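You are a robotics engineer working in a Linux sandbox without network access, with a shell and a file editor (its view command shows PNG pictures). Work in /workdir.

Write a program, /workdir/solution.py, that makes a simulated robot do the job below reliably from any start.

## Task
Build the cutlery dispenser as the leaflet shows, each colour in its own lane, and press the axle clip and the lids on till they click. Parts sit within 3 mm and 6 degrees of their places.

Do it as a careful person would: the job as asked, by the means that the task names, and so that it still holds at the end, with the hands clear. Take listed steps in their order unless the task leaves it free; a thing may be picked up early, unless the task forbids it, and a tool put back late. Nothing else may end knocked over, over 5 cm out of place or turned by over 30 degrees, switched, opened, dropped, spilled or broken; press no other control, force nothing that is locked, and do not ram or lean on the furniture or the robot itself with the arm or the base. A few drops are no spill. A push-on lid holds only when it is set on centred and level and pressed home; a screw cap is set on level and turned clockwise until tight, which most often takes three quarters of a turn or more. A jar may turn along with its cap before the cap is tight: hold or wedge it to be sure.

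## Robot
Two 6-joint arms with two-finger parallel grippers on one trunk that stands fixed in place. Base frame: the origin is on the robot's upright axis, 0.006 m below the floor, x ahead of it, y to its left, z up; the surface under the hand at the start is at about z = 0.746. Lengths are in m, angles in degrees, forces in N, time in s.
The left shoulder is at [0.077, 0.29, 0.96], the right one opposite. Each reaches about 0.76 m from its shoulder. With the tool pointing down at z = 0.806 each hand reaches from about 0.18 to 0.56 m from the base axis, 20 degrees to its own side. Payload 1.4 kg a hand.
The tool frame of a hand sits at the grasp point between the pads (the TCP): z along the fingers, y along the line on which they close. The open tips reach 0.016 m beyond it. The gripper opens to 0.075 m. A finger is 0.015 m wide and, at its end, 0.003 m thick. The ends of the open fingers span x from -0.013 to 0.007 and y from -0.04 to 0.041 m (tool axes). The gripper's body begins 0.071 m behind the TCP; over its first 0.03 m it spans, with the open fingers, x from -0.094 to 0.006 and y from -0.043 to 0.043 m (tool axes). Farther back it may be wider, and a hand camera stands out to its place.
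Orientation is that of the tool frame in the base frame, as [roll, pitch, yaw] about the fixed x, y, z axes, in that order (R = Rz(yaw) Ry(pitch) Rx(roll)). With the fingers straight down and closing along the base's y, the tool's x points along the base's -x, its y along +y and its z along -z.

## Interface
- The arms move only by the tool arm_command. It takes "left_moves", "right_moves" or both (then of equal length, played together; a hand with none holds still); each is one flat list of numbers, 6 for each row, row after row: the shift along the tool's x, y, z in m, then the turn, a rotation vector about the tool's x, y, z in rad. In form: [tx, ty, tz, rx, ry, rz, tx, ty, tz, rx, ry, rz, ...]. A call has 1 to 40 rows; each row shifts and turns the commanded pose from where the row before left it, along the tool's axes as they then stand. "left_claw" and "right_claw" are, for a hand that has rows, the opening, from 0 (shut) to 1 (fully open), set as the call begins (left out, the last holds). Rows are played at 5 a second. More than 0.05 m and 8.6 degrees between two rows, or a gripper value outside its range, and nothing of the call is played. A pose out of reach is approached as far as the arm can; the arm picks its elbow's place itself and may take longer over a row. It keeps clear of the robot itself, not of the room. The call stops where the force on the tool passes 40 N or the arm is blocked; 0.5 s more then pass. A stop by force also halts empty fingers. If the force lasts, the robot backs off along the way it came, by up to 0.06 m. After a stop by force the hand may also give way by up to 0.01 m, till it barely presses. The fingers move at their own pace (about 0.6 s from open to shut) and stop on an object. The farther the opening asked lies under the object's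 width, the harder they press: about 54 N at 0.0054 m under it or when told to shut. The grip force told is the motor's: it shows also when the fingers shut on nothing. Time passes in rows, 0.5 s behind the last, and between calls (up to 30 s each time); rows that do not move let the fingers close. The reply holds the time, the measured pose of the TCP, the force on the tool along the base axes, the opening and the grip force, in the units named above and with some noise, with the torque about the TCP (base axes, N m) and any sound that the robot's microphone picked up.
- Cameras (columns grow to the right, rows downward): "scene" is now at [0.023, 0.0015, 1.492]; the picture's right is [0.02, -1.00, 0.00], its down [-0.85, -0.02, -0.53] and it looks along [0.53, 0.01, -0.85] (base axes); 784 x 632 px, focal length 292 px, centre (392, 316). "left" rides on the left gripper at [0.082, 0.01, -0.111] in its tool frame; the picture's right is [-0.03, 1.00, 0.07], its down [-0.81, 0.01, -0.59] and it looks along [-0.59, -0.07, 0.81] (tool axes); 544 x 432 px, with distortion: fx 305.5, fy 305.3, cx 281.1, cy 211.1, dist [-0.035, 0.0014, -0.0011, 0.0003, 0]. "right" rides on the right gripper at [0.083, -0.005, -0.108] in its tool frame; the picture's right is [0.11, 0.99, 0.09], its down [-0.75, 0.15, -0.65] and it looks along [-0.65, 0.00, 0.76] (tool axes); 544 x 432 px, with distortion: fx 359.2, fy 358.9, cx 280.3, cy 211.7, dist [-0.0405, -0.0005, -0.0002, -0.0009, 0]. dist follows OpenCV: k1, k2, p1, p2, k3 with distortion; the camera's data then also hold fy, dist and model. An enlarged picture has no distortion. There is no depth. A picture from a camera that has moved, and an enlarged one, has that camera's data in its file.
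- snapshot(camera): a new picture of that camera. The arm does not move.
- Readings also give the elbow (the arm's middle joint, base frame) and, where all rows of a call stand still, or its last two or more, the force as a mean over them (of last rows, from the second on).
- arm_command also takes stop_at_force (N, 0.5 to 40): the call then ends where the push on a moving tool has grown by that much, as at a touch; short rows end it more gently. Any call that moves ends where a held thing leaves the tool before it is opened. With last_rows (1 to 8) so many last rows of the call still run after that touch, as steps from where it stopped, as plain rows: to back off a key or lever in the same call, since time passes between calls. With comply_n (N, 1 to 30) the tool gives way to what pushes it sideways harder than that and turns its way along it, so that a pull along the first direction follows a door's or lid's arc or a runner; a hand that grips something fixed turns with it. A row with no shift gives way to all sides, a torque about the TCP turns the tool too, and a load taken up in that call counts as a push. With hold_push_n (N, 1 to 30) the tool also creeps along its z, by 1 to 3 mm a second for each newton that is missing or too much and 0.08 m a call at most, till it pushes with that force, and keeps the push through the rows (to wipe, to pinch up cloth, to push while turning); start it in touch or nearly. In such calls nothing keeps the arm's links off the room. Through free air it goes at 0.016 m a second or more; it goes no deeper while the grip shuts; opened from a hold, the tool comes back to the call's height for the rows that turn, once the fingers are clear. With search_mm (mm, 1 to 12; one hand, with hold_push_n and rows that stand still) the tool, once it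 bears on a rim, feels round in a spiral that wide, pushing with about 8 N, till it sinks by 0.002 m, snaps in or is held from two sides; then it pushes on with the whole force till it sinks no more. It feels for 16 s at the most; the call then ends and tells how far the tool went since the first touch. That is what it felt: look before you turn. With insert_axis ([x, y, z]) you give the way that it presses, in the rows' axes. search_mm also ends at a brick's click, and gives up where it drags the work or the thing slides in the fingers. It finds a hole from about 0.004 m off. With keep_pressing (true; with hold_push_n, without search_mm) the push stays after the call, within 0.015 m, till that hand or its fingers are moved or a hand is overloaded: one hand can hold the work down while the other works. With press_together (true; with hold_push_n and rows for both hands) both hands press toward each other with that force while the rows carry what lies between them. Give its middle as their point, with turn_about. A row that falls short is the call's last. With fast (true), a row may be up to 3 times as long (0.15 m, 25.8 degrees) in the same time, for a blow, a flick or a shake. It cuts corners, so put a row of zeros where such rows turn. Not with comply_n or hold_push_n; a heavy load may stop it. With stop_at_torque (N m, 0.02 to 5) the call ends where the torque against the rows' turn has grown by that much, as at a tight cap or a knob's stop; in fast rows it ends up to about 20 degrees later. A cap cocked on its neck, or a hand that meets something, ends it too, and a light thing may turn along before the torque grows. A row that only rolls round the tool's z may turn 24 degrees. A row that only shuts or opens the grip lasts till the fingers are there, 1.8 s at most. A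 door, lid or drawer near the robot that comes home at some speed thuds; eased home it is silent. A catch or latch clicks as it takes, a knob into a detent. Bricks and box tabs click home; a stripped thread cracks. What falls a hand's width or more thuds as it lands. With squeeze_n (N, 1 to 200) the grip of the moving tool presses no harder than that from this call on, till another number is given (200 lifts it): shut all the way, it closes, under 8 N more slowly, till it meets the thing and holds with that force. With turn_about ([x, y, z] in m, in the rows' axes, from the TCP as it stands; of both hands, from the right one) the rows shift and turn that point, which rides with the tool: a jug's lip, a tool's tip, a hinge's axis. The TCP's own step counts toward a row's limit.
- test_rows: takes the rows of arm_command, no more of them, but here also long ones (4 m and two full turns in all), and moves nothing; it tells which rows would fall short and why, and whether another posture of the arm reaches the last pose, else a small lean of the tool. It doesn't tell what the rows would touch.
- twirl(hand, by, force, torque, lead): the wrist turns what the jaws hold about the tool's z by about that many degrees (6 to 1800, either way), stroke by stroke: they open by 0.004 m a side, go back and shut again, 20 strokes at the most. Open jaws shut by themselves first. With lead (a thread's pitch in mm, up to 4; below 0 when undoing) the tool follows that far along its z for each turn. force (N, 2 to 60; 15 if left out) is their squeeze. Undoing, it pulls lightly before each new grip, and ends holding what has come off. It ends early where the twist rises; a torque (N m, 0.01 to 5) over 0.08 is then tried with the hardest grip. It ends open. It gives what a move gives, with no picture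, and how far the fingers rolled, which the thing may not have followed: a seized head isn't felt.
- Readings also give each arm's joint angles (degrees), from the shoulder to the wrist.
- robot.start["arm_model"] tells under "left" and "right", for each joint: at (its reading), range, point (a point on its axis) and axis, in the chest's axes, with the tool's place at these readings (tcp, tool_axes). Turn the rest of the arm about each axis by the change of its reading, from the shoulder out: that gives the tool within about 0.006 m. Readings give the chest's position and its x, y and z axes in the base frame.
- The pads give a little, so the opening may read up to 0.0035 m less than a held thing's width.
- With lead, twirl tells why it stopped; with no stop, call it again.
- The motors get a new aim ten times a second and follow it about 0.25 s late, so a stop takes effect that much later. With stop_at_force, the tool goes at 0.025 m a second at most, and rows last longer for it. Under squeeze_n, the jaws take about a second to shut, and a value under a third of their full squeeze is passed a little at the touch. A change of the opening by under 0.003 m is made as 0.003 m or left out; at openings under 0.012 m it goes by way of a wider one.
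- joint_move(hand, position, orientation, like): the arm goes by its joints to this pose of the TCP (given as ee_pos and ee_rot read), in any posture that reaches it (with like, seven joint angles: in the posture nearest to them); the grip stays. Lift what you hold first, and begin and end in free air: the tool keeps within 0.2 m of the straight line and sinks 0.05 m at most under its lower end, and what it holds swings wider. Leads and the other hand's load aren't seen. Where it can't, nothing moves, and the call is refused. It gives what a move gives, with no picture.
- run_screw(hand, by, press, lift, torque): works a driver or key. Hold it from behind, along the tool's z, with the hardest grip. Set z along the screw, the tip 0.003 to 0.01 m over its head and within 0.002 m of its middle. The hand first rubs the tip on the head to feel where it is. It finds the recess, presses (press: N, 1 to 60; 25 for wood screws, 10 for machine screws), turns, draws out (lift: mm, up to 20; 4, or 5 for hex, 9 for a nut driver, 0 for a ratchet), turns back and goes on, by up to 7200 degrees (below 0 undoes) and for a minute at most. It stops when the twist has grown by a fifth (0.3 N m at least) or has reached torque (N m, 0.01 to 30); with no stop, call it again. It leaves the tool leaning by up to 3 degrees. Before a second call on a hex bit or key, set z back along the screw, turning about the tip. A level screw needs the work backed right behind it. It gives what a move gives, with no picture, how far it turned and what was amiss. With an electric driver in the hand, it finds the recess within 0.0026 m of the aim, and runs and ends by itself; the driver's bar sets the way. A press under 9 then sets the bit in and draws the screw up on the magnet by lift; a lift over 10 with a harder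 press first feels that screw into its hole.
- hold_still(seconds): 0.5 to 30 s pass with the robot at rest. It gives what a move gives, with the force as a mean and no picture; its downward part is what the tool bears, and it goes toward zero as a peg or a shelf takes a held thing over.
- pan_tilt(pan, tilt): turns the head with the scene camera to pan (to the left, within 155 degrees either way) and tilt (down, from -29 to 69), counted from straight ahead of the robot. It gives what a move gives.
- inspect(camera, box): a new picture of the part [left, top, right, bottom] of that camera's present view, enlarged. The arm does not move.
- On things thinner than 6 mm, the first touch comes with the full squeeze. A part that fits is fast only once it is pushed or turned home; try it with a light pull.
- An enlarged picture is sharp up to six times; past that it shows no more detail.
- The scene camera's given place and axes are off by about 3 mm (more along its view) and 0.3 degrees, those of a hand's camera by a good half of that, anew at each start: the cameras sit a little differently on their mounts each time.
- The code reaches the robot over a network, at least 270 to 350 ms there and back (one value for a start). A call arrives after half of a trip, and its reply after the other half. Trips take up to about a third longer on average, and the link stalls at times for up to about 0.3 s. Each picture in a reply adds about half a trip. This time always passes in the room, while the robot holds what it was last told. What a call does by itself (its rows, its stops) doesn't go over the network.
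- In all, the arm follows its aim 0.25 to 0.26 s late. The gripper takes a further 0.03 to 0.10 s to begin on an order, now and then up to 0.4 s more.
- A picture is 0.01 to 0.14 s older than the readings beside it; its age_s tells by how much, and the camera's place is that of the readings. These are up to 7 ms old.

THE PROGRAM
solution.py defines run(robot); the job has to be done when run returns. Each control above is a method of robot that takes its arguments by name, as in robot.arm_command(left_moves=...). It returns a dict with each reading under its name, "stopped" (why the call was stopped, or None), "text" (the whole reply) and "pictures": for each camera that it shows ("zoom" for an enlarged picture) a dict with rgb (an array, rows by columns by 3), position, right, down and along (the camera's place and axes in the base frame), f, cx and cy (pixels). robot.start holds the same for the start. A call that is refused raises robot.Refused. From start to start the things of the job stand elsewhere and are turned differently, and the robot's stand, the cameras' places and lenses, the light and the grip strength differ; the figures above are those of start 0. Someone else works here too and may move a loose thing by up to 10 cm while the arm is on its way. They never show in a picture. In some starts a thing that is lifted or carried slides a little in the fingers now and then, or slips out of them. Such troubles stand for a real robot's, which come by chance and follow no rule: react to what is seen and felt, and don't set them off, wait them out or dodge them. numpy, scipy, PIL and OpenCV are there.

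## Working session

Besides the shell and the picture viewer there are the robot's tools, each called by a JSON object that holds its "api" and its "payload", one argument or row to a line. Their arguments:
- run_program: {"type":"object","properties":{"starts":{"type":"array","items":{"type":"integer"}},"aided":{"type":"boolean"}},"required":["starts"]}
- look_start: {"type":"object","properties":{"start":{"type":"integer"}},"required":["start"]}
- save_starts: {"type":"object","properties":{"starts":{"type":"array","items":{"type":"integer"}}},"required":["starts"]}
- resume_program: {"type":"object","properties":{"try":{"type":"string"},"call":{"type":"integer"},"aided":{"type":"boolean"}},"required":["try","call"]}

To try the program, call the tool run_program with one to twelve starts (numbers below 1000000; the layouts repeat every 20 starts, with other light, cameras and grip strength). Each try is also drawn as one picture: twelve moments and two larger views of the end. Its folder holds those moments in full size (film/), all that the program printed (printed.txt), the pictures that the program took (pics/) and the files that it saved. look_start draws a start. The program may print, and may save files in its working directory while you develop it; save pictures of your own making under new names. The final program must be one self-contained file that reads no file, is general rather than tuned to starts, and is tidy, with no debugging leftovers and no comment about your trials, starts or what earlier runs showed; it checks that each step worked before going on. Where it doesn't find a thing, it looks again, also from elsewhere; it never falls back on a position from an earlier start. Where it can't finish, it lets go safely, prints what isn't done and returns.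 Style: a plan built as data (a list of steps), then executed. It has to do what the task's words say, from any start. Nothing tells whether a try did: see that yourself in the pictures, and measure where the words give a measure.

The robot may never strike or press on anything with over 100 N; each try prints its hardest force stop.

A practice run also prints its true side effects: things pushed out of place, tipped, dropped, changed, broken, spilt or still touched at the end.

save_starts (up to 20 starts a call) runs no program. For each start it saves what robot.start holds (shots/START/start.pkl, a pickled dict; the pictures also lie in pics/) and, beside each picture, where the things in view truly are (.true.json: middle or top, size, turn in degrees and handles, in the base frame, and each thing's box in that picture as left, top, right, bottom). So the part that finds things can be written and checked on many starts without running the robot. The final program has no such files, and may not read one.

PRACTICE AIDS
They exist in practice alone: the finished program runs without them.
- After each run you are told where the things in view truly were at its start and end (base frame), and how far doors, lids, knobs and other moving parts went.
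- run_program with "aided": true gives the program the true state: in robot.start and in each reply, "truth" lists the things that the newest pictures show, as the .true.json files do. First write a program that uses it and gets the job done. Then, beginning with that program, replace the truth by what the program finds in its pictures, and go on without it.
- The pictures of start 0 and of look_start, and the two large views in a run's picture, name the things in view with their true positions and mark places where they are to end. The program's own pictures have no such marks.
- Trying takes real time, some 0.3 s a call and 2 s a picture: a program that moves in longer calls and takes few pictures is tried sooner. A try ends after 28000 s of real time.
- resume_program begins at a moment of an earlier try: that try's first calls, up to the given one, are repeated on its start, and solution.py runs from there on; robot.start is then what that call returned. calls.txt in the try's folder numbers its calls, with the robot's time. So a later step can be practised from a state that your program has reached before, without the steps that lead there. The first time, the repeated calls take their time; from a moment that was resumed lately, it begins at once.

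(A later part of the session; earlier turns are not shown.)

View /workdir/tmp/a.png

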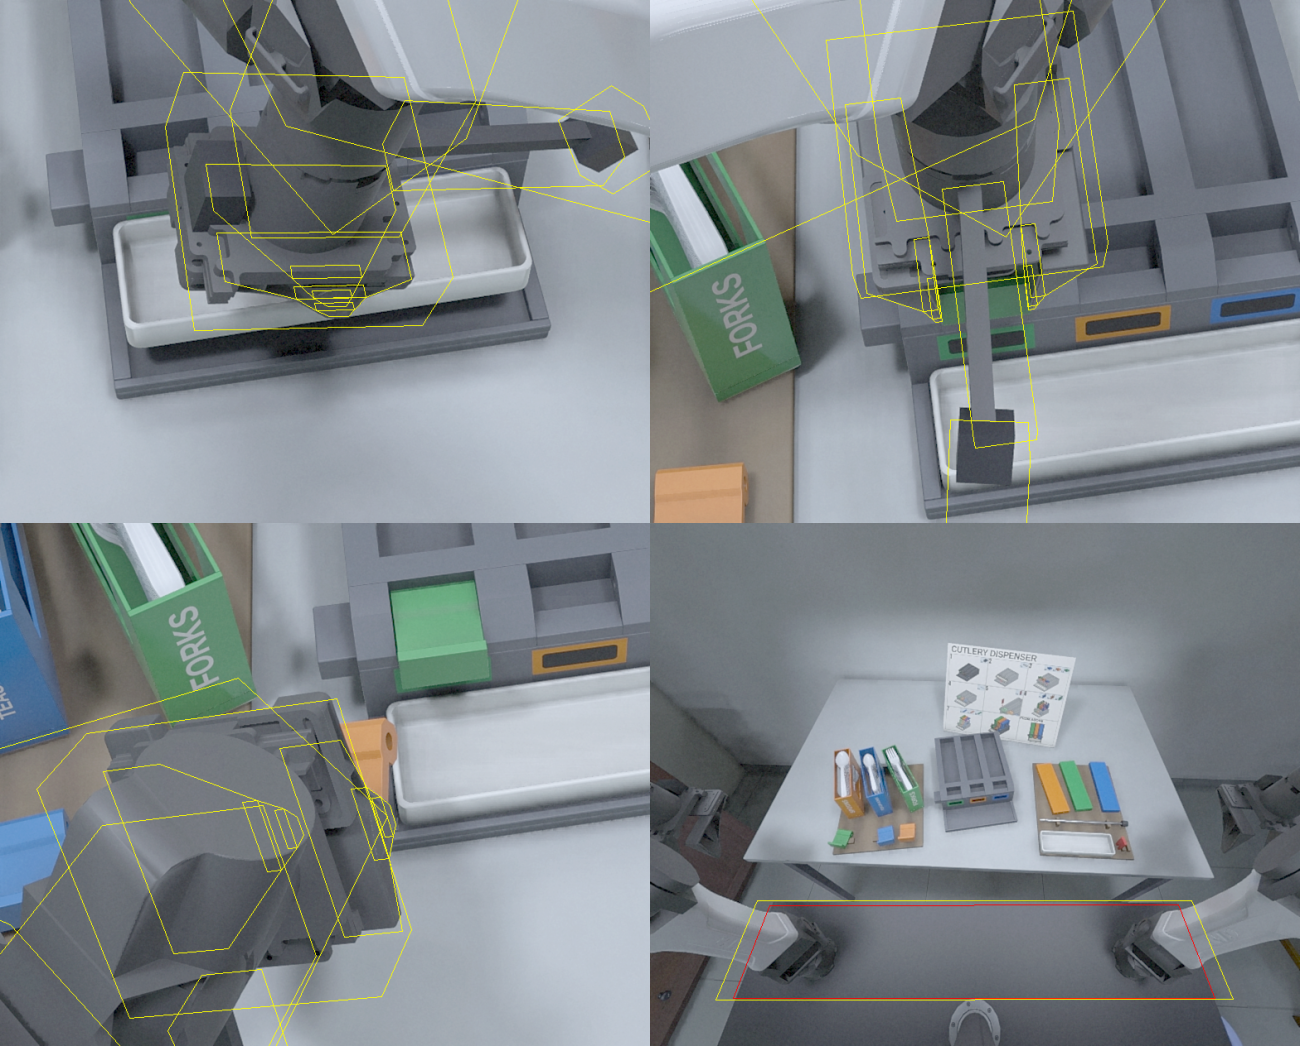

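```bash
cd /workdir && ls && cat mk.sh && wc -l src/*.py dev/*.py && cat src/a_geometry.py
```

```text
__pycache__
dev
mk.sh
pics
runs
shots
solution.py
src
start0
tmp
#!/bin/sh
cd /workdir; if [ -n "$1" ]; then cat src/*.py dev/common.py dev/harness.py dev/$1.py > solution.py; else cat src/*.py > solution.py; fi; python3 -m py_compile solution.py
   225 src/a_geometry.py
   184 src/b_models.py
   253 src/c_vision.py
   338 src/d_world.py
   150 src/e_arm.py
   167 src/f_planner.py
    63 src/g_eyes.py
   208 src/h_builder.py
    40 dev/am.py
    20 dev/am2.py
    20 dev/am3.py
    63 dev/ba.py
    59 dev/ba2.py
    74 dev/base.py
    31 dev/bp.py
    21 dev/common.py
    30 dev/e1.py
    40 dev/e2.py
    17 dev/e3.py
    23 dev/e4.py
    12 dev/e5.py
    20 dev/fing.py
    84 dev/harness.py
    10 dev/lib.py
    11 dev/mont.py
    14 dev/p4.py
    19 dev/r1.py
    20 dev/s1.py
    93 dev/shapes.py
    16 dev/t1.py
    42 dev/t2.py
     9 dev/try1.py
  2376 total
"""Builds the cutlery dispenser: tray, levers, axle, clip, magazines, lids.

The arms' readings are off by degrees, so every move is steered by sight: the edges of solid
models of the parts are matched with the pictures, and one Kalman filter turns the matches into
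the parts' poses, the kit's size and the errors of the arms and cameras.
"""
import functools
import itertools
import math
from dataclasses import dataclass

import cv2
import numpy as np
from scipy.spatial import ConvexHull
from scipy.spatial.transform import Rotation

cv2.setNumThreads(1)

MM = 0.001
DEG = math.pi / 180
UP = np.array([0.0, 0.0, 1.0])


# ---------------------------------------------------------------- poses

def unit(v):
    v = np.asarray(v, float)
    return v / np.maximum(np.linalg.norm(v, axis=-1, keepdims=True), 1e-12)


def turn(vector):
    return cv2.Rodrigues(np.asarray(vector, float))[0]


def turn_vector(matrix):
    return Rotation.from_matrix(matrix[:3, :3]).as_rotvec()


def pose(rotation=None, position=(0, 0, 0)):
    frame = np.eye(4)
    frame[:3, 3] = position
    if rotation is not None:
        frame[:3, :3] = rotation
    return frame


def shift(x=0.0, y=0.0, z=0.0):
    return pose(None, (x, y, z))


def spin(x=0.0, y=0.0, z=0.0):
    """A turn by a rotation vector that is given in degrees."""
    return pose(turn(np.array([x, y, z]) * DEG))


def inverse(frame):
    return pose(frame[:3, :3].T, -frame[:3, :3].T @ frame[:3, 3])


def carry(frame, points):
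    return np.asarray(points, float) @ frame[:3, :3].T + frame[:3, 3]


def from_axes(axes, position):
    u, _, v = np.linalg.svd(np.array(axes, float).T)
    return pose(u @ v, position)


def nudged(frame, step):
    """The frame after a shift and a turn along its own axes."""
    return frame @ pose(turn(step[3:]), step[:3])


def step_between(a, b):
    local = inverse(a) @ b
    return np.r_[local[:3, 3], turn_vector(local)]


def gap(a, b):
    """Distance and angle between two frames."""
    step = step_between(a, b)
    return np.linalg.norm(step[:3]), np.linalg.norm(step[3:])


def twists(frame):
    """Columns: the motion in the base frame for each small step along the frame's axes."""
    rotation = frame[:3, :3]
    matrix = np.zeros((6, 6))
    matrix[:3, :3] = matrix[3:, 3:] = rotation
    matrix[:3, 3:] = np.cross(frame[:3, 3], rotation.T).T
    return matrix


def heading(frame):
    return math.degrees(math.atan2(frame[1, 0], frame[0, 0]))


# ---------------------------------------------------------------- solid models

def box(x, y, z):
    return np.array(list(itertools.product(x, y, z)), float)


def prism(profile, y):
    """A profile in x and z, drawn out along y."""
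    return np.array([(px, py, pz) for px, pz in profile for py in y], float)


def ring(radius, y, x=0.0, z=0.0):
    angles = np.arange(12) * 30 * DEG
    return prism(zip(x + radius * np.cos(angles), z + radius * np.sin(angles)), [y])


def rod(*stations):
    return np.vstack([ring(radius, y) for y, radius in stations])


def rectangle(x, y, z):
    """The corners, in order, of a flat box."""
    return box(x, y, z)[[0, 1, 3, 2]]


def level(half_x, half_y, z):
    return rectangle((-half_x, half_x), (-half_y, half_y), [z])


def rounded(half_x, half_y, cut, z):
    side = [(half_x, cut - half_y), (half_x, half_y - cut), (half_x - cut, half_y), (cut - half_x, half_y)]
    return np.array([(sign * x, sign * y, z) for sign in (1, -1) for x, y in side])


class Solid:
    """A union of convex pieces, each given by its corners in millimetres."""

    def __init__(self, pieces):
        self.pieces = [np.asarray(piece, float) * MM for piece in pieces]
        self.faces = []
        for piece in self.pieces:
            planes = ConvexHull(piece).equations
            repeated = np.triu(planes[:, :3] @ planes[:, :3].T > 1 - 1e-7, 1).any(0)
            self.faces.append(planes[~repeated])
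        self.planes = np.vstack(self.faces).astype(np.float32)
        self.firsts = np.cumsum([0] + [len(faces) for faces in self.faces[:-1]])
        corners = np.vstack(self.pieces)
        self.bounds = box(*zip(corners.min(0), corners.max(0)))
        self.middle = self.bounds.mean(0)
        self.radius = np.linalg.norm(corners - self.middle, axis=1).max()

    def distance(self, points):
        """A lower bound of each point's distance from the solid; negative inside it."""
        heights = self.planes[:, :3] @ points.T.astype(np.float32) + self.planes[:, 3:]
        return np.maximum.reduceat(heights, self.firsts).min(0)

    def hides(self, eye, points, margin):
        """For each point, whether the solid, grown by the margin, lies between it and the eye."""
        rays = eye - points
        along = np.clip(((self.middle - points) * rays).sum(1) / (rays * rays).sum(1), 0, 1)
        near = np.linalg.norm(points + along[:, None] * rays - self.middle, axis=1) < self.radius + 2 * abs(margin)
        hidden = np.zeros(len(points), bool)
        if near.any():
            heights = self.planes[:, :3] @ points[near].T.astype(np.float32) + self.planes[:, 3:] - np.float32(margin)
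            rates = self.planes[:, :3] @ rays[near].T.astype(np.float32)
            rates[rates == 0] = 1e-9
            crossing = -heights / rates
            enter = np.maximum.reduceat(np.where(rates < 0, crossing, 0), self.firsts)
            leave = np.minimum.reduceat(np.where(rates > 0, crossing, 1), self.firsts)
            hidden[near] = (np.maximum(enter, 0) < np.minimum(leave, 1)).any(0)
        return hidden


class Shape(Solid):
    """A solid with sample points along its edges and along closed lines drawn on it."""

    def __init__(self, pieces, lines=(), spacing=2.0):
        super().__init__(pieces)
        lines = [np.asarray(line, float) * MM for line in lines]
        self.corners = np.vstack(self.pieces + lines)
        self.spacing = spacing * MM
        edges, first = [], 0
        for piece, faces in zip(self.pieces, self.faces):
            on_face = np.abs(piece @ faces[:, :3].T + faces[:, 3]) < 1e-7
            for a, b in itertools.combinations(range(len(piece)), 2):
                shared = np.flatnonzero(on_face[a] & on_face[b])
                if len(shared) == 2:
                    edges.append((first + a, first + b, faces[shared, :3]))
            first += len(piece)
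        for line in lines:
            edges += [(first + i, first + (i + 1) % len(line), np.zeros((2, 3))) for i in range(len(line))]
            first += len(line)
        ends = np.array([edge[:2] for edge in edges])
        spans = self.corners[ends[:, 1]] - self.corners[ends[:, 0]]
        counts = np.maximum(1, np.linalg.norm(spans, axis=1) / self.spacing).astype(int)
        edge = np.repeat(np.arange(len(edges)), counts)
        share = np.concatenate([(np.arange(count) + 0.5) / count for count in counts])
        points = self.corners[ends[edge, 0]] + share[:, None] * spans[edge]
        tangents = unit(spans)[edge]
        normals = np.array([entry[2] for entry in edges])[edge]
        filled = self._filled_around(points, tangents, normals[:, 0])
        drawn = ~normals.any((1, 2))
        keep = drawn | ((filled < 0.9) & (np.abs(filled - 0.5) > 0.03))
        normals[filled > 0.5] = 0
        self.edge, self.ends, self.share = edge[keep], ends[edge][keep], share[keep]
        self.points, self.tangents, self.normals = points[keep], tangents[keep], normals[keep]
        self.smooth = (self.normals[:, 0] * self.normals[:, 1]).sum(1) > 0.85
        self.rank = np.arange(len(self.points)) * 0.618034 % 1
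        self.probes = np.vstack([self.points[self.rank < spacing / 9], np.unique(np.vstack(self.pieces), axis=0)])

    def clearance(self, other, frames, enough):
        """How far another shape keeps off, up to enough, at each of these frames in this one's axes."""
        room = np.full(len(frames), enough)
        near = self.distance(frames[:, :3, :3] @ other.middle + frames[:, :3, 3]) < 1.1 * other.radius + enough
        if near.any():
            for solid, probes, moves in ((self, other.probes, frames[near]),
                                         (other, self.probes, np.linalg.inv(frames[near]))):
                points = probes @ moves[:, :3, :3].transpose(0, 2, 1) + moves[:, None, :3, 3]
                distances = solid.distance(points.reshape(-1, 3)).reshape(len(moves), -1)
                room[near] = np.minimum(room[near], distances.min(1))
        return room

    def _filled_around(self, points, tangents, across):
        """The share of a small circle round each edge point that lies in the solid."""
        third = np.cross(tangents, across)
        angles = (np.arange(24) + 0.5) * 15 * DEG
        return np.mean([self.distance(points + 0.1 * MM * (math.cos(a) * across + math.sin(a) * third)) < 0
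                        for a in angles], axis=0)
```

```bash
cd /workdir && cat src/b_models.py
```

```text
# ---------------------------------------------------------------- the kit
# Millimetres at the kit's nominal size. The stand's x runs to its back, from the lever slots' rear wall.

COLOURS = ("green", "orange", "blue")
LANES = (66.1, 0.0, -66.1)
FRONT, SIDE, DECK, TOP = -33.6, 105.0, 56.0, 77.7
BORE_X, BORE_Z = -9.55, 65.0
POCKET_FRONT, POCKET_BACK = 14.9, 192.5
TRAY_X, TRAY_Z = -65.7, 7.2
MAGAZINE_HEIGHT, LID_HEIGHT, LID_SKIRT, CLIP_HEIGHT, AXLE_LENGTH = 109.4, 15.1, 9.6, 42.0, 227.5


def lane_label(lane):
    """The coloured frame on the stand's front that tells a lane's colour."""
    return rectangle([FRONT], (lane - 23.3, lane + 23.3), (30.7, 53.9))


def stand_shape():
    def between_lanes(half):
        borders = [-SIDE] + [lane + sign * half for lane in LANES[::-1] for sign in (-1, 1)] + [SIDE]
        return zip(borders[::2], borders[1::2])

    wide, walls, rim = (-SIDE, SIDE), (DECK, TOP), (TRAY_Z, 12.2)
    boss = [(0, DECK), (0, TOP), (-17.2, TOP), (FRONT, 64.7), (FRONT, DECK)]
    pieces = [box((FRONT, 198), wide, (0, DECK)), box((0, POCKET_FRONT), wide, walls),
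              box((POCKET_BACK, 198), wide, walls), box((-25.4, 6.5), (SIDE, 124), (39.4, 55.1)),
              box((-101.5, FRONT), wide, (0, TRAY_Z)), box((-101.5, -97.8), wide, rim),
              box((-97.8, FRONT), (97, SIDE), rim), box((-97.8, FRONT), (-97, -SIDE), rim)]
    pieces += [box((POCKET_FRONT, POCKET_BACK), y, walls) for y in between_lanes(22.8)]
    pieces += [prism(boss, y) for y in between_lanes(20.6)]
    pieces += [box((FRONT, -18.9), (lane - 20.6, lane + 20.6), (DECK, 64.5)) for lane in LANES]
    return Shape(pieces, [lane_label(lane) for lane in LANES] + [ring(3.4, y, BORE_X, BORE_Z) for y in wide])


def lever_shape():
    wide = (-20, 20)
    hub = prism(rounded(8.7, 8.7, 3.2, 0)[:, :2], wide)
    return Shape([hub, box((-37.3, -8), wide, (0.2, 6.6)), box((-42.5, -37.3), wide, (0.2, 25))], spacing=1)


def magazine_shape():
    body = np.vstack([level(85.4, 19.6, 0), level(87.7, 21.9, 3), level(87.7, 21.9, MAGAZINE_HEIGHT)])
    windows = [rectangle((-49.7, 49.7), [y], (31.5, 88.1)) for y in (-21.9, 21.9)]
    return Shape([body], [level(86, 20.2, MAGAZINE_HEIGHT)] + windows)


SHAPES = {
    "stand": stand_shape(),
    "lever": lever_shape(),
    "magazine": magazine_shape(),
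    "lid": Shape([box((-90.7, 90.7), (-24.8, 24.8), (0, LID_HEIGHT))], spacing=1.5),
    "tray": Shape([np.vstack([rounded(27.9, 94.1, 3.3, 0), rounded(28.9, 95.1, 3.3, 22)])], spacing=1.5),
    "axle": Shape([rod((-16, 8.7), (0, 8.7)), rod((0, 3), (211, 3)), rod((211, 2), (220, 2)),
                   rod((220, 3), (223.5, 3), (AXLE_LENGTH, 1.2))], spacing=1),
    "clip": Shape([np.vstack([level(10.9, 1, 0), level(10.9, 2.9, 16), level(10.9, 2.9, CLIP_HEIGHT)])], spacing=1),
}

# How high each kind's origin lies over the table as the kit is laid out.
LAID_OUT = {"stand": 0, "lever": 17.2, "magazine": 7.8, "lid": 8.0, "tray": 8.0, "axle": 24.8, "clip": 7.9}

# The rests that stay on the boards when a part is taken.
RESTS = {
    "axle": Shape([box((-12, 12), (y - 6, y + 6), (-17, 5)) for y in (40, 182)]),
    "clip": Shape([box((-13, 13), (sign * 3.3, sign * 13), (0, 14)) for sign in (-1, 1)]),
}


@dataclass(frozen=True)
class Part:
    kind: str
    colour: str = "plain"

    def __str__(self):
        return f"{self.colour} {self.kind}" if self.colour in COLOURS else self.kind

    @property
    def shape(self):
        return SHAPES[self.kind]


STAND, TRAY, AXLE, CLIP = Part("stand"), Part("tray"), Part("axle"), Part("clip", "red")


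# ---------------------------------------------------------------- the robot's body

SIDES = ("left", "right")
JOINTS = [0, 1, 3, 4, 5, 6]
FULL_OPENING = 0.075
FINGER_SECTIONS = (  # z, x from and to, inner and outer face
    (16, -4, 5.6, 0, 2.8), (7.1, -13.6, 5.9, 0.1, 4.2), (-10.5, -28.7, 5.9, 0.8, 7.5), (-64.4, -78.4, 6.7, 4.5, 28.9))


def other(side):
    return SIDES[1 - SIDES.index(side)]


def finger_shape(sign):
    sections = [box((x0, x1), (sign * inner, sign * outer), [z]) for z, x0, x1, inner, outer in FINGER_SECTIONS]
    return Shape([np.vstack(pair) for pair in zip(sections, sections[1:])], spacing=1)


FINGERS = {sign: finger_shape(sign) for sign in (1, -1)}
PALM = Shape([box((-94, 8), (-52, 52), (-103, -62)), box((-76, -12), (-32, 32), (-200, -103)),
              prism([(-12, -108), (-12, -140), (85, -135), (85, -112)], (-12, 12))], spacing=6)
RAIL = Solid([box((-94, 9), (-75, 75), (-100, -58))])
CAMERA_CASE = Shape([box((-15, 15), (-14, 14), (-30, -1))], spacing=6)
LIMBS = {  # by joint, from that joint's point in the home posture
    1: Shape([box((-40, 40), (-48, 48), (-40, 305))], spacing=9),
    2: Shape([box((-40, 280), (-42, 42), (20, 98))], spacing=9),
    3: Shape([box((-35, 100), (-36, 36), (-108, 35))], spacing=9),
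}


def hand_at(position, yaw=0.0, tilt=0.0):
    """A tool frame with the fingers down, tilted outward and then turned about the upright."""
    return shift(*position) @ spin(z=yaw) @ spin(y=180 - tilt)


class Chain:
    """An arm's geometry: a swivel, three parallel hinges, a side hinge and a roll."""

    HOME = np.radians([0, 0, 90, 90, 90, 0])
    STRAIGHT_ELBOW = 20 * DEG

    def __init__(self, model, chest):
        self.limits = np.radians(model["range"])[JOINTS]
        self.limits[2, 0] = self.STRAIGHT_ELBOW
        self.axes = unit(np.array(model["axis"])[JOINTS])
        self.points = np.array(model["point"])[JOINTS] + chest
        homing = self.links(2 * self.HOME - np.radians(model["at"])[JOINTS])
        self.axes, self.points = self._hinges(homing)
        self.home_tool = homing[-1] @ from_axes(model["tool_axes"], np.add(model["tcp"], chest))

    def _hinges(self, links):
        return (np.einsum("nij,nj->ni", links[:, :3, :3], self.axes),
                np.einsum("nij,nj->ni", links[:, :3, :3], self.points) + links[:, :3, 3])

    def links(self, angles):
        """How each link has moved from the home posture, for one posture or many."""
        vectors = (angles - self.HOME)[..., None] * self.axes
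        moves = np.tile(np.eye(4), vectors.shape[:-1] + (1, 1))
        moves[..., :3, :3] = Rotation.from_rotvec(vectors.reshape(-1, 3)).as_matrix().reshape(vectors.shape + (3,))
        moves[..., :3, 3] = self.points - np.einsum("...nij,nj->...ni", moves[..., :3, :3], self.points)
        for joint in range(1, 6):
            moves[..., joint, :, :] = moves[..., joint - 1, :, :] @ moves[..., joint, :, :]
        return moves

    def tool(self, angles):
        return self.links(angles)[..., -1, :, :] @ self.home_tool

    def screws(self, angles):
        """Columns: the tool's motion in the base frame for each joint."""
        axes, points = self._hinges(self.links(angles))
        return np.vstack([np.cross(points, axes).T, axes.T])

    def solve(self, frames):
        """The posture for one tool frame or many; not a number where it is too far."""
        def lean(vector):
            return math.atan2(vector[0], vector[2])

        swivel, shoulder, elbow, wrist, knuckle, _ = self.points
        upper, fore, drop = elbow - shoulder, wrist - elbow, wrist[2] - knuckle[2]
        moves = frames @ inverse(self.home_tool)
        centre = moves[..., :3, :3] @ (wrist - drop * UP) + moves[..., :3, 3] - swivel
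        bearing = np.arctan2(centre[..., 1], centre[..., 0])
        rest = Rotation.from_rotvec(-bearing[..., None] * UP).as_matrix() @ moves[..., :3, :3]
        pitch = np.arctan2(rest[..., 0, 2], rest[..., 2, 2])
        out = np.hypot(centre[..., 0], centre[..., 1]) + drop * np.sin(pitch) - (shoulder - swivel)[0]
        high = centre[..., 2] + drop * np.cos(pitch) - (shoulder - swivel)[2]
        a, b = np.linalg.norm(upper), np.linalg.norm(fore)
        cosine = (out ** 2 + high ** 2 - a * a - b * b) / (2 * a * b)
        bend = np.arccos(np.where(np.abs(cosine) < 1, cosine, np.nan))
        lift = np.arctan2(out, high) - np.arctan2(b * np.sin(bend), a + b * cosine) - lean(upper)
        bend = bend + lean(upper) - lean(fore)
        turns = np.stack([bearing, lift, bend, pitch - lift - bend, -np.arcsin(np.clip(rest[..., 1, 2], -1, 1)),
                          np.arctan2(rest[..., 1, 0], rest[..., 1, 1])], axis=-1)
        return self.HOME + turns * np.sign(self.axes.sum(1))

    def slack(self, angles):
        """How many degrees each posture keeps from the joints' limits."""
        room = np.minimum(angles - self.limits[:, 0], self.limits[:, 1] - angles).min(-1) / DEG
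        return np.nan_to_num(room, nan=-90.0)
```

```bash
cd /workdir && cat src/e_arm.py src/f_planner.py
```

```text
# ---------------------------------------------------------------- moving an arm

class Setback(Exception):
    """Something went wrong that another try may put right."""


class Arm:
    """Moves one arm through postures, allowing for the give and the friction of its joints."""

    STIFFNESS = np.array([80.0, 80, 80, 10, 10, 10])
    DEAD_BAND = np.array([0.3, 1.0, 0.8, 0.6, 0.5, 0.45]) * DEG
    JERKINESS = np.array([0.13, 0.1, 0.25, 0.08, 0.08, 0.08]) * DEG
    JOINT_SETS = np.array(list(itertools.product((0, 1), repeat=6)))

    def __init__(self, robot, world, side):
        self.robot, self.world, self.side = robot, world, side
        self.chain = world.chain[side]
        self.aim = self.angles.copy()
        self.band, self.bias = self.DEAD_BAND.copy(), np.zeros(6)
        self.load = 0.0, np.zeros(3)
        self.clicks = 0

    @property
    def angles(self):
        return self.world.angles[self.side]

    @property
    def tool(self):
        return self.world.frame(self.side)

    @property
    def opening(self):
        return self.world.opening[self.side]

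    def _read(self, reply):
        self.reply = reply
        self.clicks += "click" in reply["text"]
        for side in SIDES:
            self.world.read_arm(side, reply)

    def jump(self, frame):
        """Lets the robot find its own way to a frame of the readings."""
        turns = Rotation.from_matrix(frame[:3, :3]).as_euler("xyz", degrees=True)
        self._read(self.robot.joint_move(hand=self.side, position=frame[:3, 3].tolist(), orientation=turns.tolist()))
        self.aim = self.chain.solve(frame)

    def send(self, aims, opening=None, **options):
        rows = []
        for aim in aims:
            distance, angle = gap(self.chain.tool(self.aim), self.chain.tool(aim))
            frames = self.chain.tool(np.linspace(self.aim, aim, 2 + int(max(distance / 0.045, angle / (7.5 * DEG)))))
            rows += [step_between(a, b) for a, b in zip(frames, frames[1:])]
            self.aim = aim
        if opening is not None:
            options[f"{self.side}_claw"] = float(np.clip(opening / FULL_OPENING, 0, 1))
        for first in range(0, len(rows), 40):
            moves = {f"{self.side}_moves": np.ravel(rows[first:first + 40]).tolist()}
            self._read(self.robot.arm_command(**moves, **options))
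            if self.reply["stopped"]:
                self.aim = self.angles.copy()
                raise Setback(f"the {self.side} arm was stopped: {self.reply['stopped']}")

    def set_fingers(self, opening, squeeze=200):
        self.send([self.aim], opening, squeeze_n=squeeze)

    def give(self, angles, force, point):
        """How far the joints' aims must lead for the tool to exert a force at one of its points."""
        screws = self.chain.screws(angles)
        return screws.T @ np.r_[force, np.cross(carry(self.chain.tool(angles), point), force)] / self.STIFFNESS

    def _lead(self, angles):
        weight, centre = self.load
        return self.bias + self.give(angles, weight * UP, centre)

    def follow(self, postures, opening=None, free=True):
        """Goes through postures, one a row. In free air it learns from where the joints end up."""
        reached, sense = self.angles.copy(), np.zeros(6)
        drag = np.clip(self.aim - self.angles - self._lead(self.angles), -1.2 * self.band, 1.2 * self.band)
        aims = []
        for posture in postures:
            moving = np.abs(posture - reached) > 0.05 * DEG
            sense = np.where(moving, np.sign(posture - reached), sense)
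            drag = np.where(moving, sense * self.band, drag)
            reached = np.where(moving, posture, reached)
            aims.append(reached + self._lead(reached) + drag)
        self.send(aims + aims[-1:], opening)
        if free:
            short = np.clip(reached - self.angles, -DEG, DEG) * np.abs(sense)
            self.bias += 0.5 * short
            self.band = np.clip(self.band + 0.15 * short * sense, 0.4 * self.DEAD_BAND, 2.5 * self.DEAD_BAND)

    def travel(self, postures, opening=None, pace=0.04):
        """Goes by the joints from posture to posture, easing in and out of each."""
        path = [self.angles]
        for posture in postures:
            distance, angle = gap(self.chain.tool(path[-1]), self.chain.tool(posture))
            shares = np.linspace(0, 1, 3 + int(1.3 * max(distance / pace, angle / (7 * DEG))))[1:, None]
            path += list(path[-1] + (posture - path[-1]) * (shares - 0.1 * np.sin(2 * math.pi * shares)))
        self.follow(path[1:], opening)

    def line(self, target, pace):
        """The postures on the straight way to a frame."""
        start = self.tool
        distance, angle = gap(start, target)
        shares = np.linspace(0, 1, 2 + int(max(distance, 0.15 * angle) / pace))[1:]
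        postures = self.world.posture(self.side, np.array([nudged(start, step_between(start, target) * share)
                                                           for share in shares]))
        if self.chain.slack(postures).min() < -2:
            raise Setback(f"the {self.side} arm does not reach")
        return postures

    def glide(self, target, pace=0.008, free=True):
        self.follow(self.line(target, pace), free=free)

    def correction(self, target, points, weights):
        """How far some points of the tool are off, and the joint step that best puts it right.

        A joint moves in jerks, so only those take part whose help is worth more than their jerk.
        """
        now, wanted = carry(self.tool, points), carry(target, points)
        screws = self.chain.screws(self.angles)
        rates = (screws[:3].T + np.cross(screws[3:].T, carry(self.chain.tool(self.angles), points)[:, None])) @ weights.T
        rates = np.vstack([np.vstack(rates.transpose(0, 2, 1)) / math.sqrt(len(points)), 0.015 * screws[3:]])
        miss = ((wanted - now) @ weights.T).ravel() / math.sqrt(len(points))
        errors = np.r_[miss, 0.015 * turn_vector(target @ inverse(self.tool))]
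        sizes = np.linalg.norm(rates, axis=0)
        used = rates * self.JOINT_SETS[:, None]
        steps = np.linalg.solve(used.transpose(0, 2, 1) @ used + np.diag((0.05 * sizes) ** 2),
                                (errors @ used)[..., None])[..., 0]
        left = (((errors - steps @ rates.T) ** 2).sum(1) + ((0.05 * sizes * steps) ** 2).sum(1)
                + self.JOINT_SETS @ (self.JERKINESS * sizes) ** 2)
        return np.linalg.norm(miss), steps[1 + left[1:].argmin()]

    def settle(self, target, points, weights, tolerance, tries=6):
        """Brings some points of the tool to where they are with the tool at the target."""
        miss, step = self.correction(target, points, weights)
        for _ in range(tries):
            if miss < tolerance:
                break
            self.follow([self.angles + step / 2, self.angles + step])
            miss, step = self.correction(target, points, weights)
        return miss

    def push(self, target, force, point, rows=3):
        """Holds the tool toward a frame and adds a force at one of its points."""
        posture = self.line(target, 1.0)[-1]
        aim = posture + self._lead(posture) + self.give(self.angles, force, point)
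        self.send(np.linspace(self.aim, np.clip(aim, *self.chain.limits.T), rows + 1)[1:])


# ---------------------------------------------------------------- grips and ways

@dataclass(frozen=True, eq=False)
class Grip:
    """Where the fingertips' lower corner lies on a part (kit millimetres) and how the hand stands."""
    corner: np.ndarray
    width: float
    cost: float
    play: float = 0.012

    def tool(self, world):
        return world.sized(self.corner) @ shift(-5.6 * MM, 0, -16 * MM)

    def opening(self, world):
        return min(self.width * world.scale * MM + self.play, FULL_OPENING)


def either_way(grips):
    return grips + [Grip(spin(z=180) @ grip.corner, grip.width, grip.cost) for grip in grips]


@dataclass(frozen=True)
class Handling:
    grips: list
    squeeze: float       # N
    weight: float        # N
    depth: float         # how far the part sinks into its seat, in kit millimetres
    tolerance: float     # how well it has to be lined up for that, in millimetres
    leading: np.ndarray  # its points that have to be lined up
    reversible: bool = True
    way_out: tuple = (0, 0, 1)


HANDLING = {
    "tray": Handling(either_way([Grip(hand_at((-27.4, -5 * yaw / 90, 8), yaw, tilt), 2.5, abs(tilt - 15) / 30)
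                                 for yaw in (90, -90) for tilt in range(5, 50, 10)]
                                + [Grip(hand_at((-5, -93.6, 8), yaw, tilt), 2.5, 2) for yaw in (0, 180) for tilt in (30, 40)]),
                     30, 0.4, 5, 0.8, level(28, 94, 0)),
    "lever": Handling([Grip(hand_at((-39 + tilt / 15, 0, -3), 0, tilt), 40, abs(tilt - 15) / 30) for tilt in range(5, 60, 5)],
                      30, 0.15, 21, 0.35, level(6, 20, -6), reversible=False),
    "axle": Handling([Grip(spin(y=-roll) @ hand_at((0, -10, -8), 90, tilt), 17.4, roll / 20 + abs(tilt - 40) / 20)
                      for roll in range(0, 45, 5) for tilt in (35, 40, 45)],
                     200, 0.5, AXLE_LENGTH, 0.7, np.array([[0, AXLE_LENGTH, 0]] * 5 + [[0, 0, 0]]),
                     reversible=False, way_out=(0, -1, 0)),
    "clip": Handling(either_way([Grip(hand_at((tilt / 10 - 5, 0, 26), 0, tilt), 5.8, tilt / 30) for tilt in range(0, 60, 5)]),
                     200, 0.05, 13, 0.4, level(8, 1, 3)),
    "magazine": Handling(either_way([Grip(hand_at((x, 0, 84), 0, tilt), 43.8, abs(x) / 15 + tilt / 60)
                                     for x in (0, -15, -30, -45, -60) for tilt in range(30, 90, 5)]),
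                         200, 1.5, 22, 0.6, level(86, 20, 0)),
    "lid": Handling(either_way([Grip(hand_at((x, 0, 3), 0, tilt), 49.6, abs(x) / 60 + tilt / 60)
                                for x in (-30, -50, -70) for tilt in range(20, 80, 5)]),
                    35, 0.3, LID_SKIRT, 0.6, level(88, 22, 0)),
}

PRESSES = [Grip(hand_at((0, 0, LID_HEIGHT), yaw, tilt), 0, tilt / 15, 0)
           for yaw in range(-180, 180, 15) for tilt in range(10, 80, 5)]

BACKDROP = Shape([box((235, 300), (-700, 700), (0, 350))], spacing=40)


def raised(frame, height):
    return shift(z=height) @ frame


def resting(side):
    return hand_at((0.22, 0.52 if side == "left" else -0.52, 1.0))


class Planner:
    """Chooses grips and finds ways that keep the arms and their loads clear of everything."""

    ENOUGH = 0.025

    def __init__(self, world):
        self.world = world

    def obstacles(self, side, without=()):
        world = self.world
        solids = {part: (part.shape, world.enlarged(world.frame(part))) for part in world.parts if part != world.held(side)}
        solids["backdrop"] = BACKDROP, world.enlarged(world.frame(STAND))
        solids.update(world.arm_solids(other(side)))
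        solids.update({(kind, "rest"): (RESTS[kind], world.enlarged(frame)) for kind, frame in world.rests.items()})
        return [(shape, np.linalg.inv(frame)) for name, (shape, frame) in solids.items() if name not in without]

    def room(self, moving, obstacles):
        """The least clearance of shapes, each at several frames, from the obstacles and the boards."""
        boards = self.world.frame("table")[2, 3] + 8 * MM * self.world.scale
        least = self.ENOUGH
        for shape, frames in moving:
            least = min(least, (frames[:, 2, :3] @ shape.corners.T + frames[:, 2, 3:]).min() - boards)
            for obstacle, back in obstacles:
                if least < -0.005:
                    return least
                least = obstacle.clearance(shape, back @ frames, least).min()
        return least

    def strain(self, side, part, grip, frames, obstacles):
        """How awkward it is to hold a part at these frames; infinite where it can't be done."""
        world = self.world
        postures = world.posture(side, np.array(frames) @ grip.tool(world))
        slack = world.chain[side].slack(postures).min()
        if slack < 2:
            return math.inf
        solids = list(world.arm_solids(side, postures, grip.opening(world)).values())
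        fingers = self.room(solids[:2], obstacles)
        own_load = [(part.shape, np.linalg.inv(world.enlarged(frames[0])))]
        body = min(self.room(solids[2:], obstacles), self.room([(shape, at[:1]) for shape, at in solids[2:4]], own_load))
        if fingers < 0 or body < 0.003:
            return math.inf
        stretch = max(0.0, 45 - postures[:, 2].min() / DEG)
        return max(0, 10 - slack) / 3 + stretch / 10 + max(0, 3 - fingers / MM) + max(0, 12 - body / MM) / 4

    def ranked(self, side, part, frames, obstacles, grips=None):
        """The grips that serve at these frames, with their strain."""
        strains = {grip: self.strain(side, part, grip, frames, obstacles)
                   for grip in (HANDLING[part.kind].grips if grips is None else grips)}
        return {grip: strain for grip, strain in strains.items() if strain < math.inf}

    def facing(self, side, point, yaw, tilt, distance):
        """The tool frame at which the hand's camera sees a point past the fingertips."""
        attitude = hand_at((0, 0, 0), yaw, tilt)
        return shift(*(point - carry(attitude @ self.world.mount[side], distance * unit([0, -0.3, 1])))) @ attitude

    def room_along(self, side, postures, obstacles):
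        world = self.world
        moving = list(world.arm_solids(side, postures).values())
        load = world.held(side)
        if load:
            moving.insert(0, (load.shape, world.enlarged(world.tool_at(side, postures) @ world.value[load])))
        return self.room(moving, obstacles)

    def route(self, side, target):
        """Postures that lead the tool to a frame."""
        world, obstacles = self.world, self.obstacles(side)
        chain, start, end = world.chain[side], world.angles[side], world.posture(side, target)
        if chain.slack(end) < -1:
            raise Setback(f"the {side} arm does not reach")
        ends = np.array([world.frame(side), target])
        at_ends = [self.room_along(side, posture[None], obstacles) for posture in (start, end)]

        def passable(vias, margin):
            stops = [start, *vias, end]
            postures = np.vstack([np.linspace(a, b, 3 + int(np.abs(b - a).max() / (2.5 * DEG)))
                                  for a, b in zip(stops, stops[1:])])
            away = np.linalg.norm(world.tool_at(side, postures)[:, None, :3, 3] - ends[:, :3, 3], axis=2)
            needed = np.minimum((np.array(at_ends) - 0.002 + 0.3 * away).min(1), margin)
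            needed = np.floor(needed / 0.002) * 0.002
            return all(self.room_along(side, postures[needed == need], obstacles) >= need for need in np.unique(needed)[::-1])

        def detours():
            yield ends[:0]
            for height in np.arange(0.015, 0.2, 0.025):
                for back in (0, 0.05, 0.12):
                    vias = shift(-back) @ ends
                    vias[:, 2, 3] = np.maximum(ends[:, 2, 3], ends[:, 2, 3].min() + height)
                    yield from (vias[:1], vias[1:], vias)
            for _ in range(150):
                yield np.array([shift(*world.rng.uniform((-0.2, -0.1, 0), (0.03, 0.1, 0.2))) @ end for end in ends])

        for margin in (0.018, 0.008):
            for frames in detours():
                vias = [world.posture(side, frame) for frame in frames]
                if all(chain.slack(via) > 1 for via in vias) and passable(vias, margin):
                    return [*vias, end]
        raise Setback(f"no clear way for the {side} arm")
```

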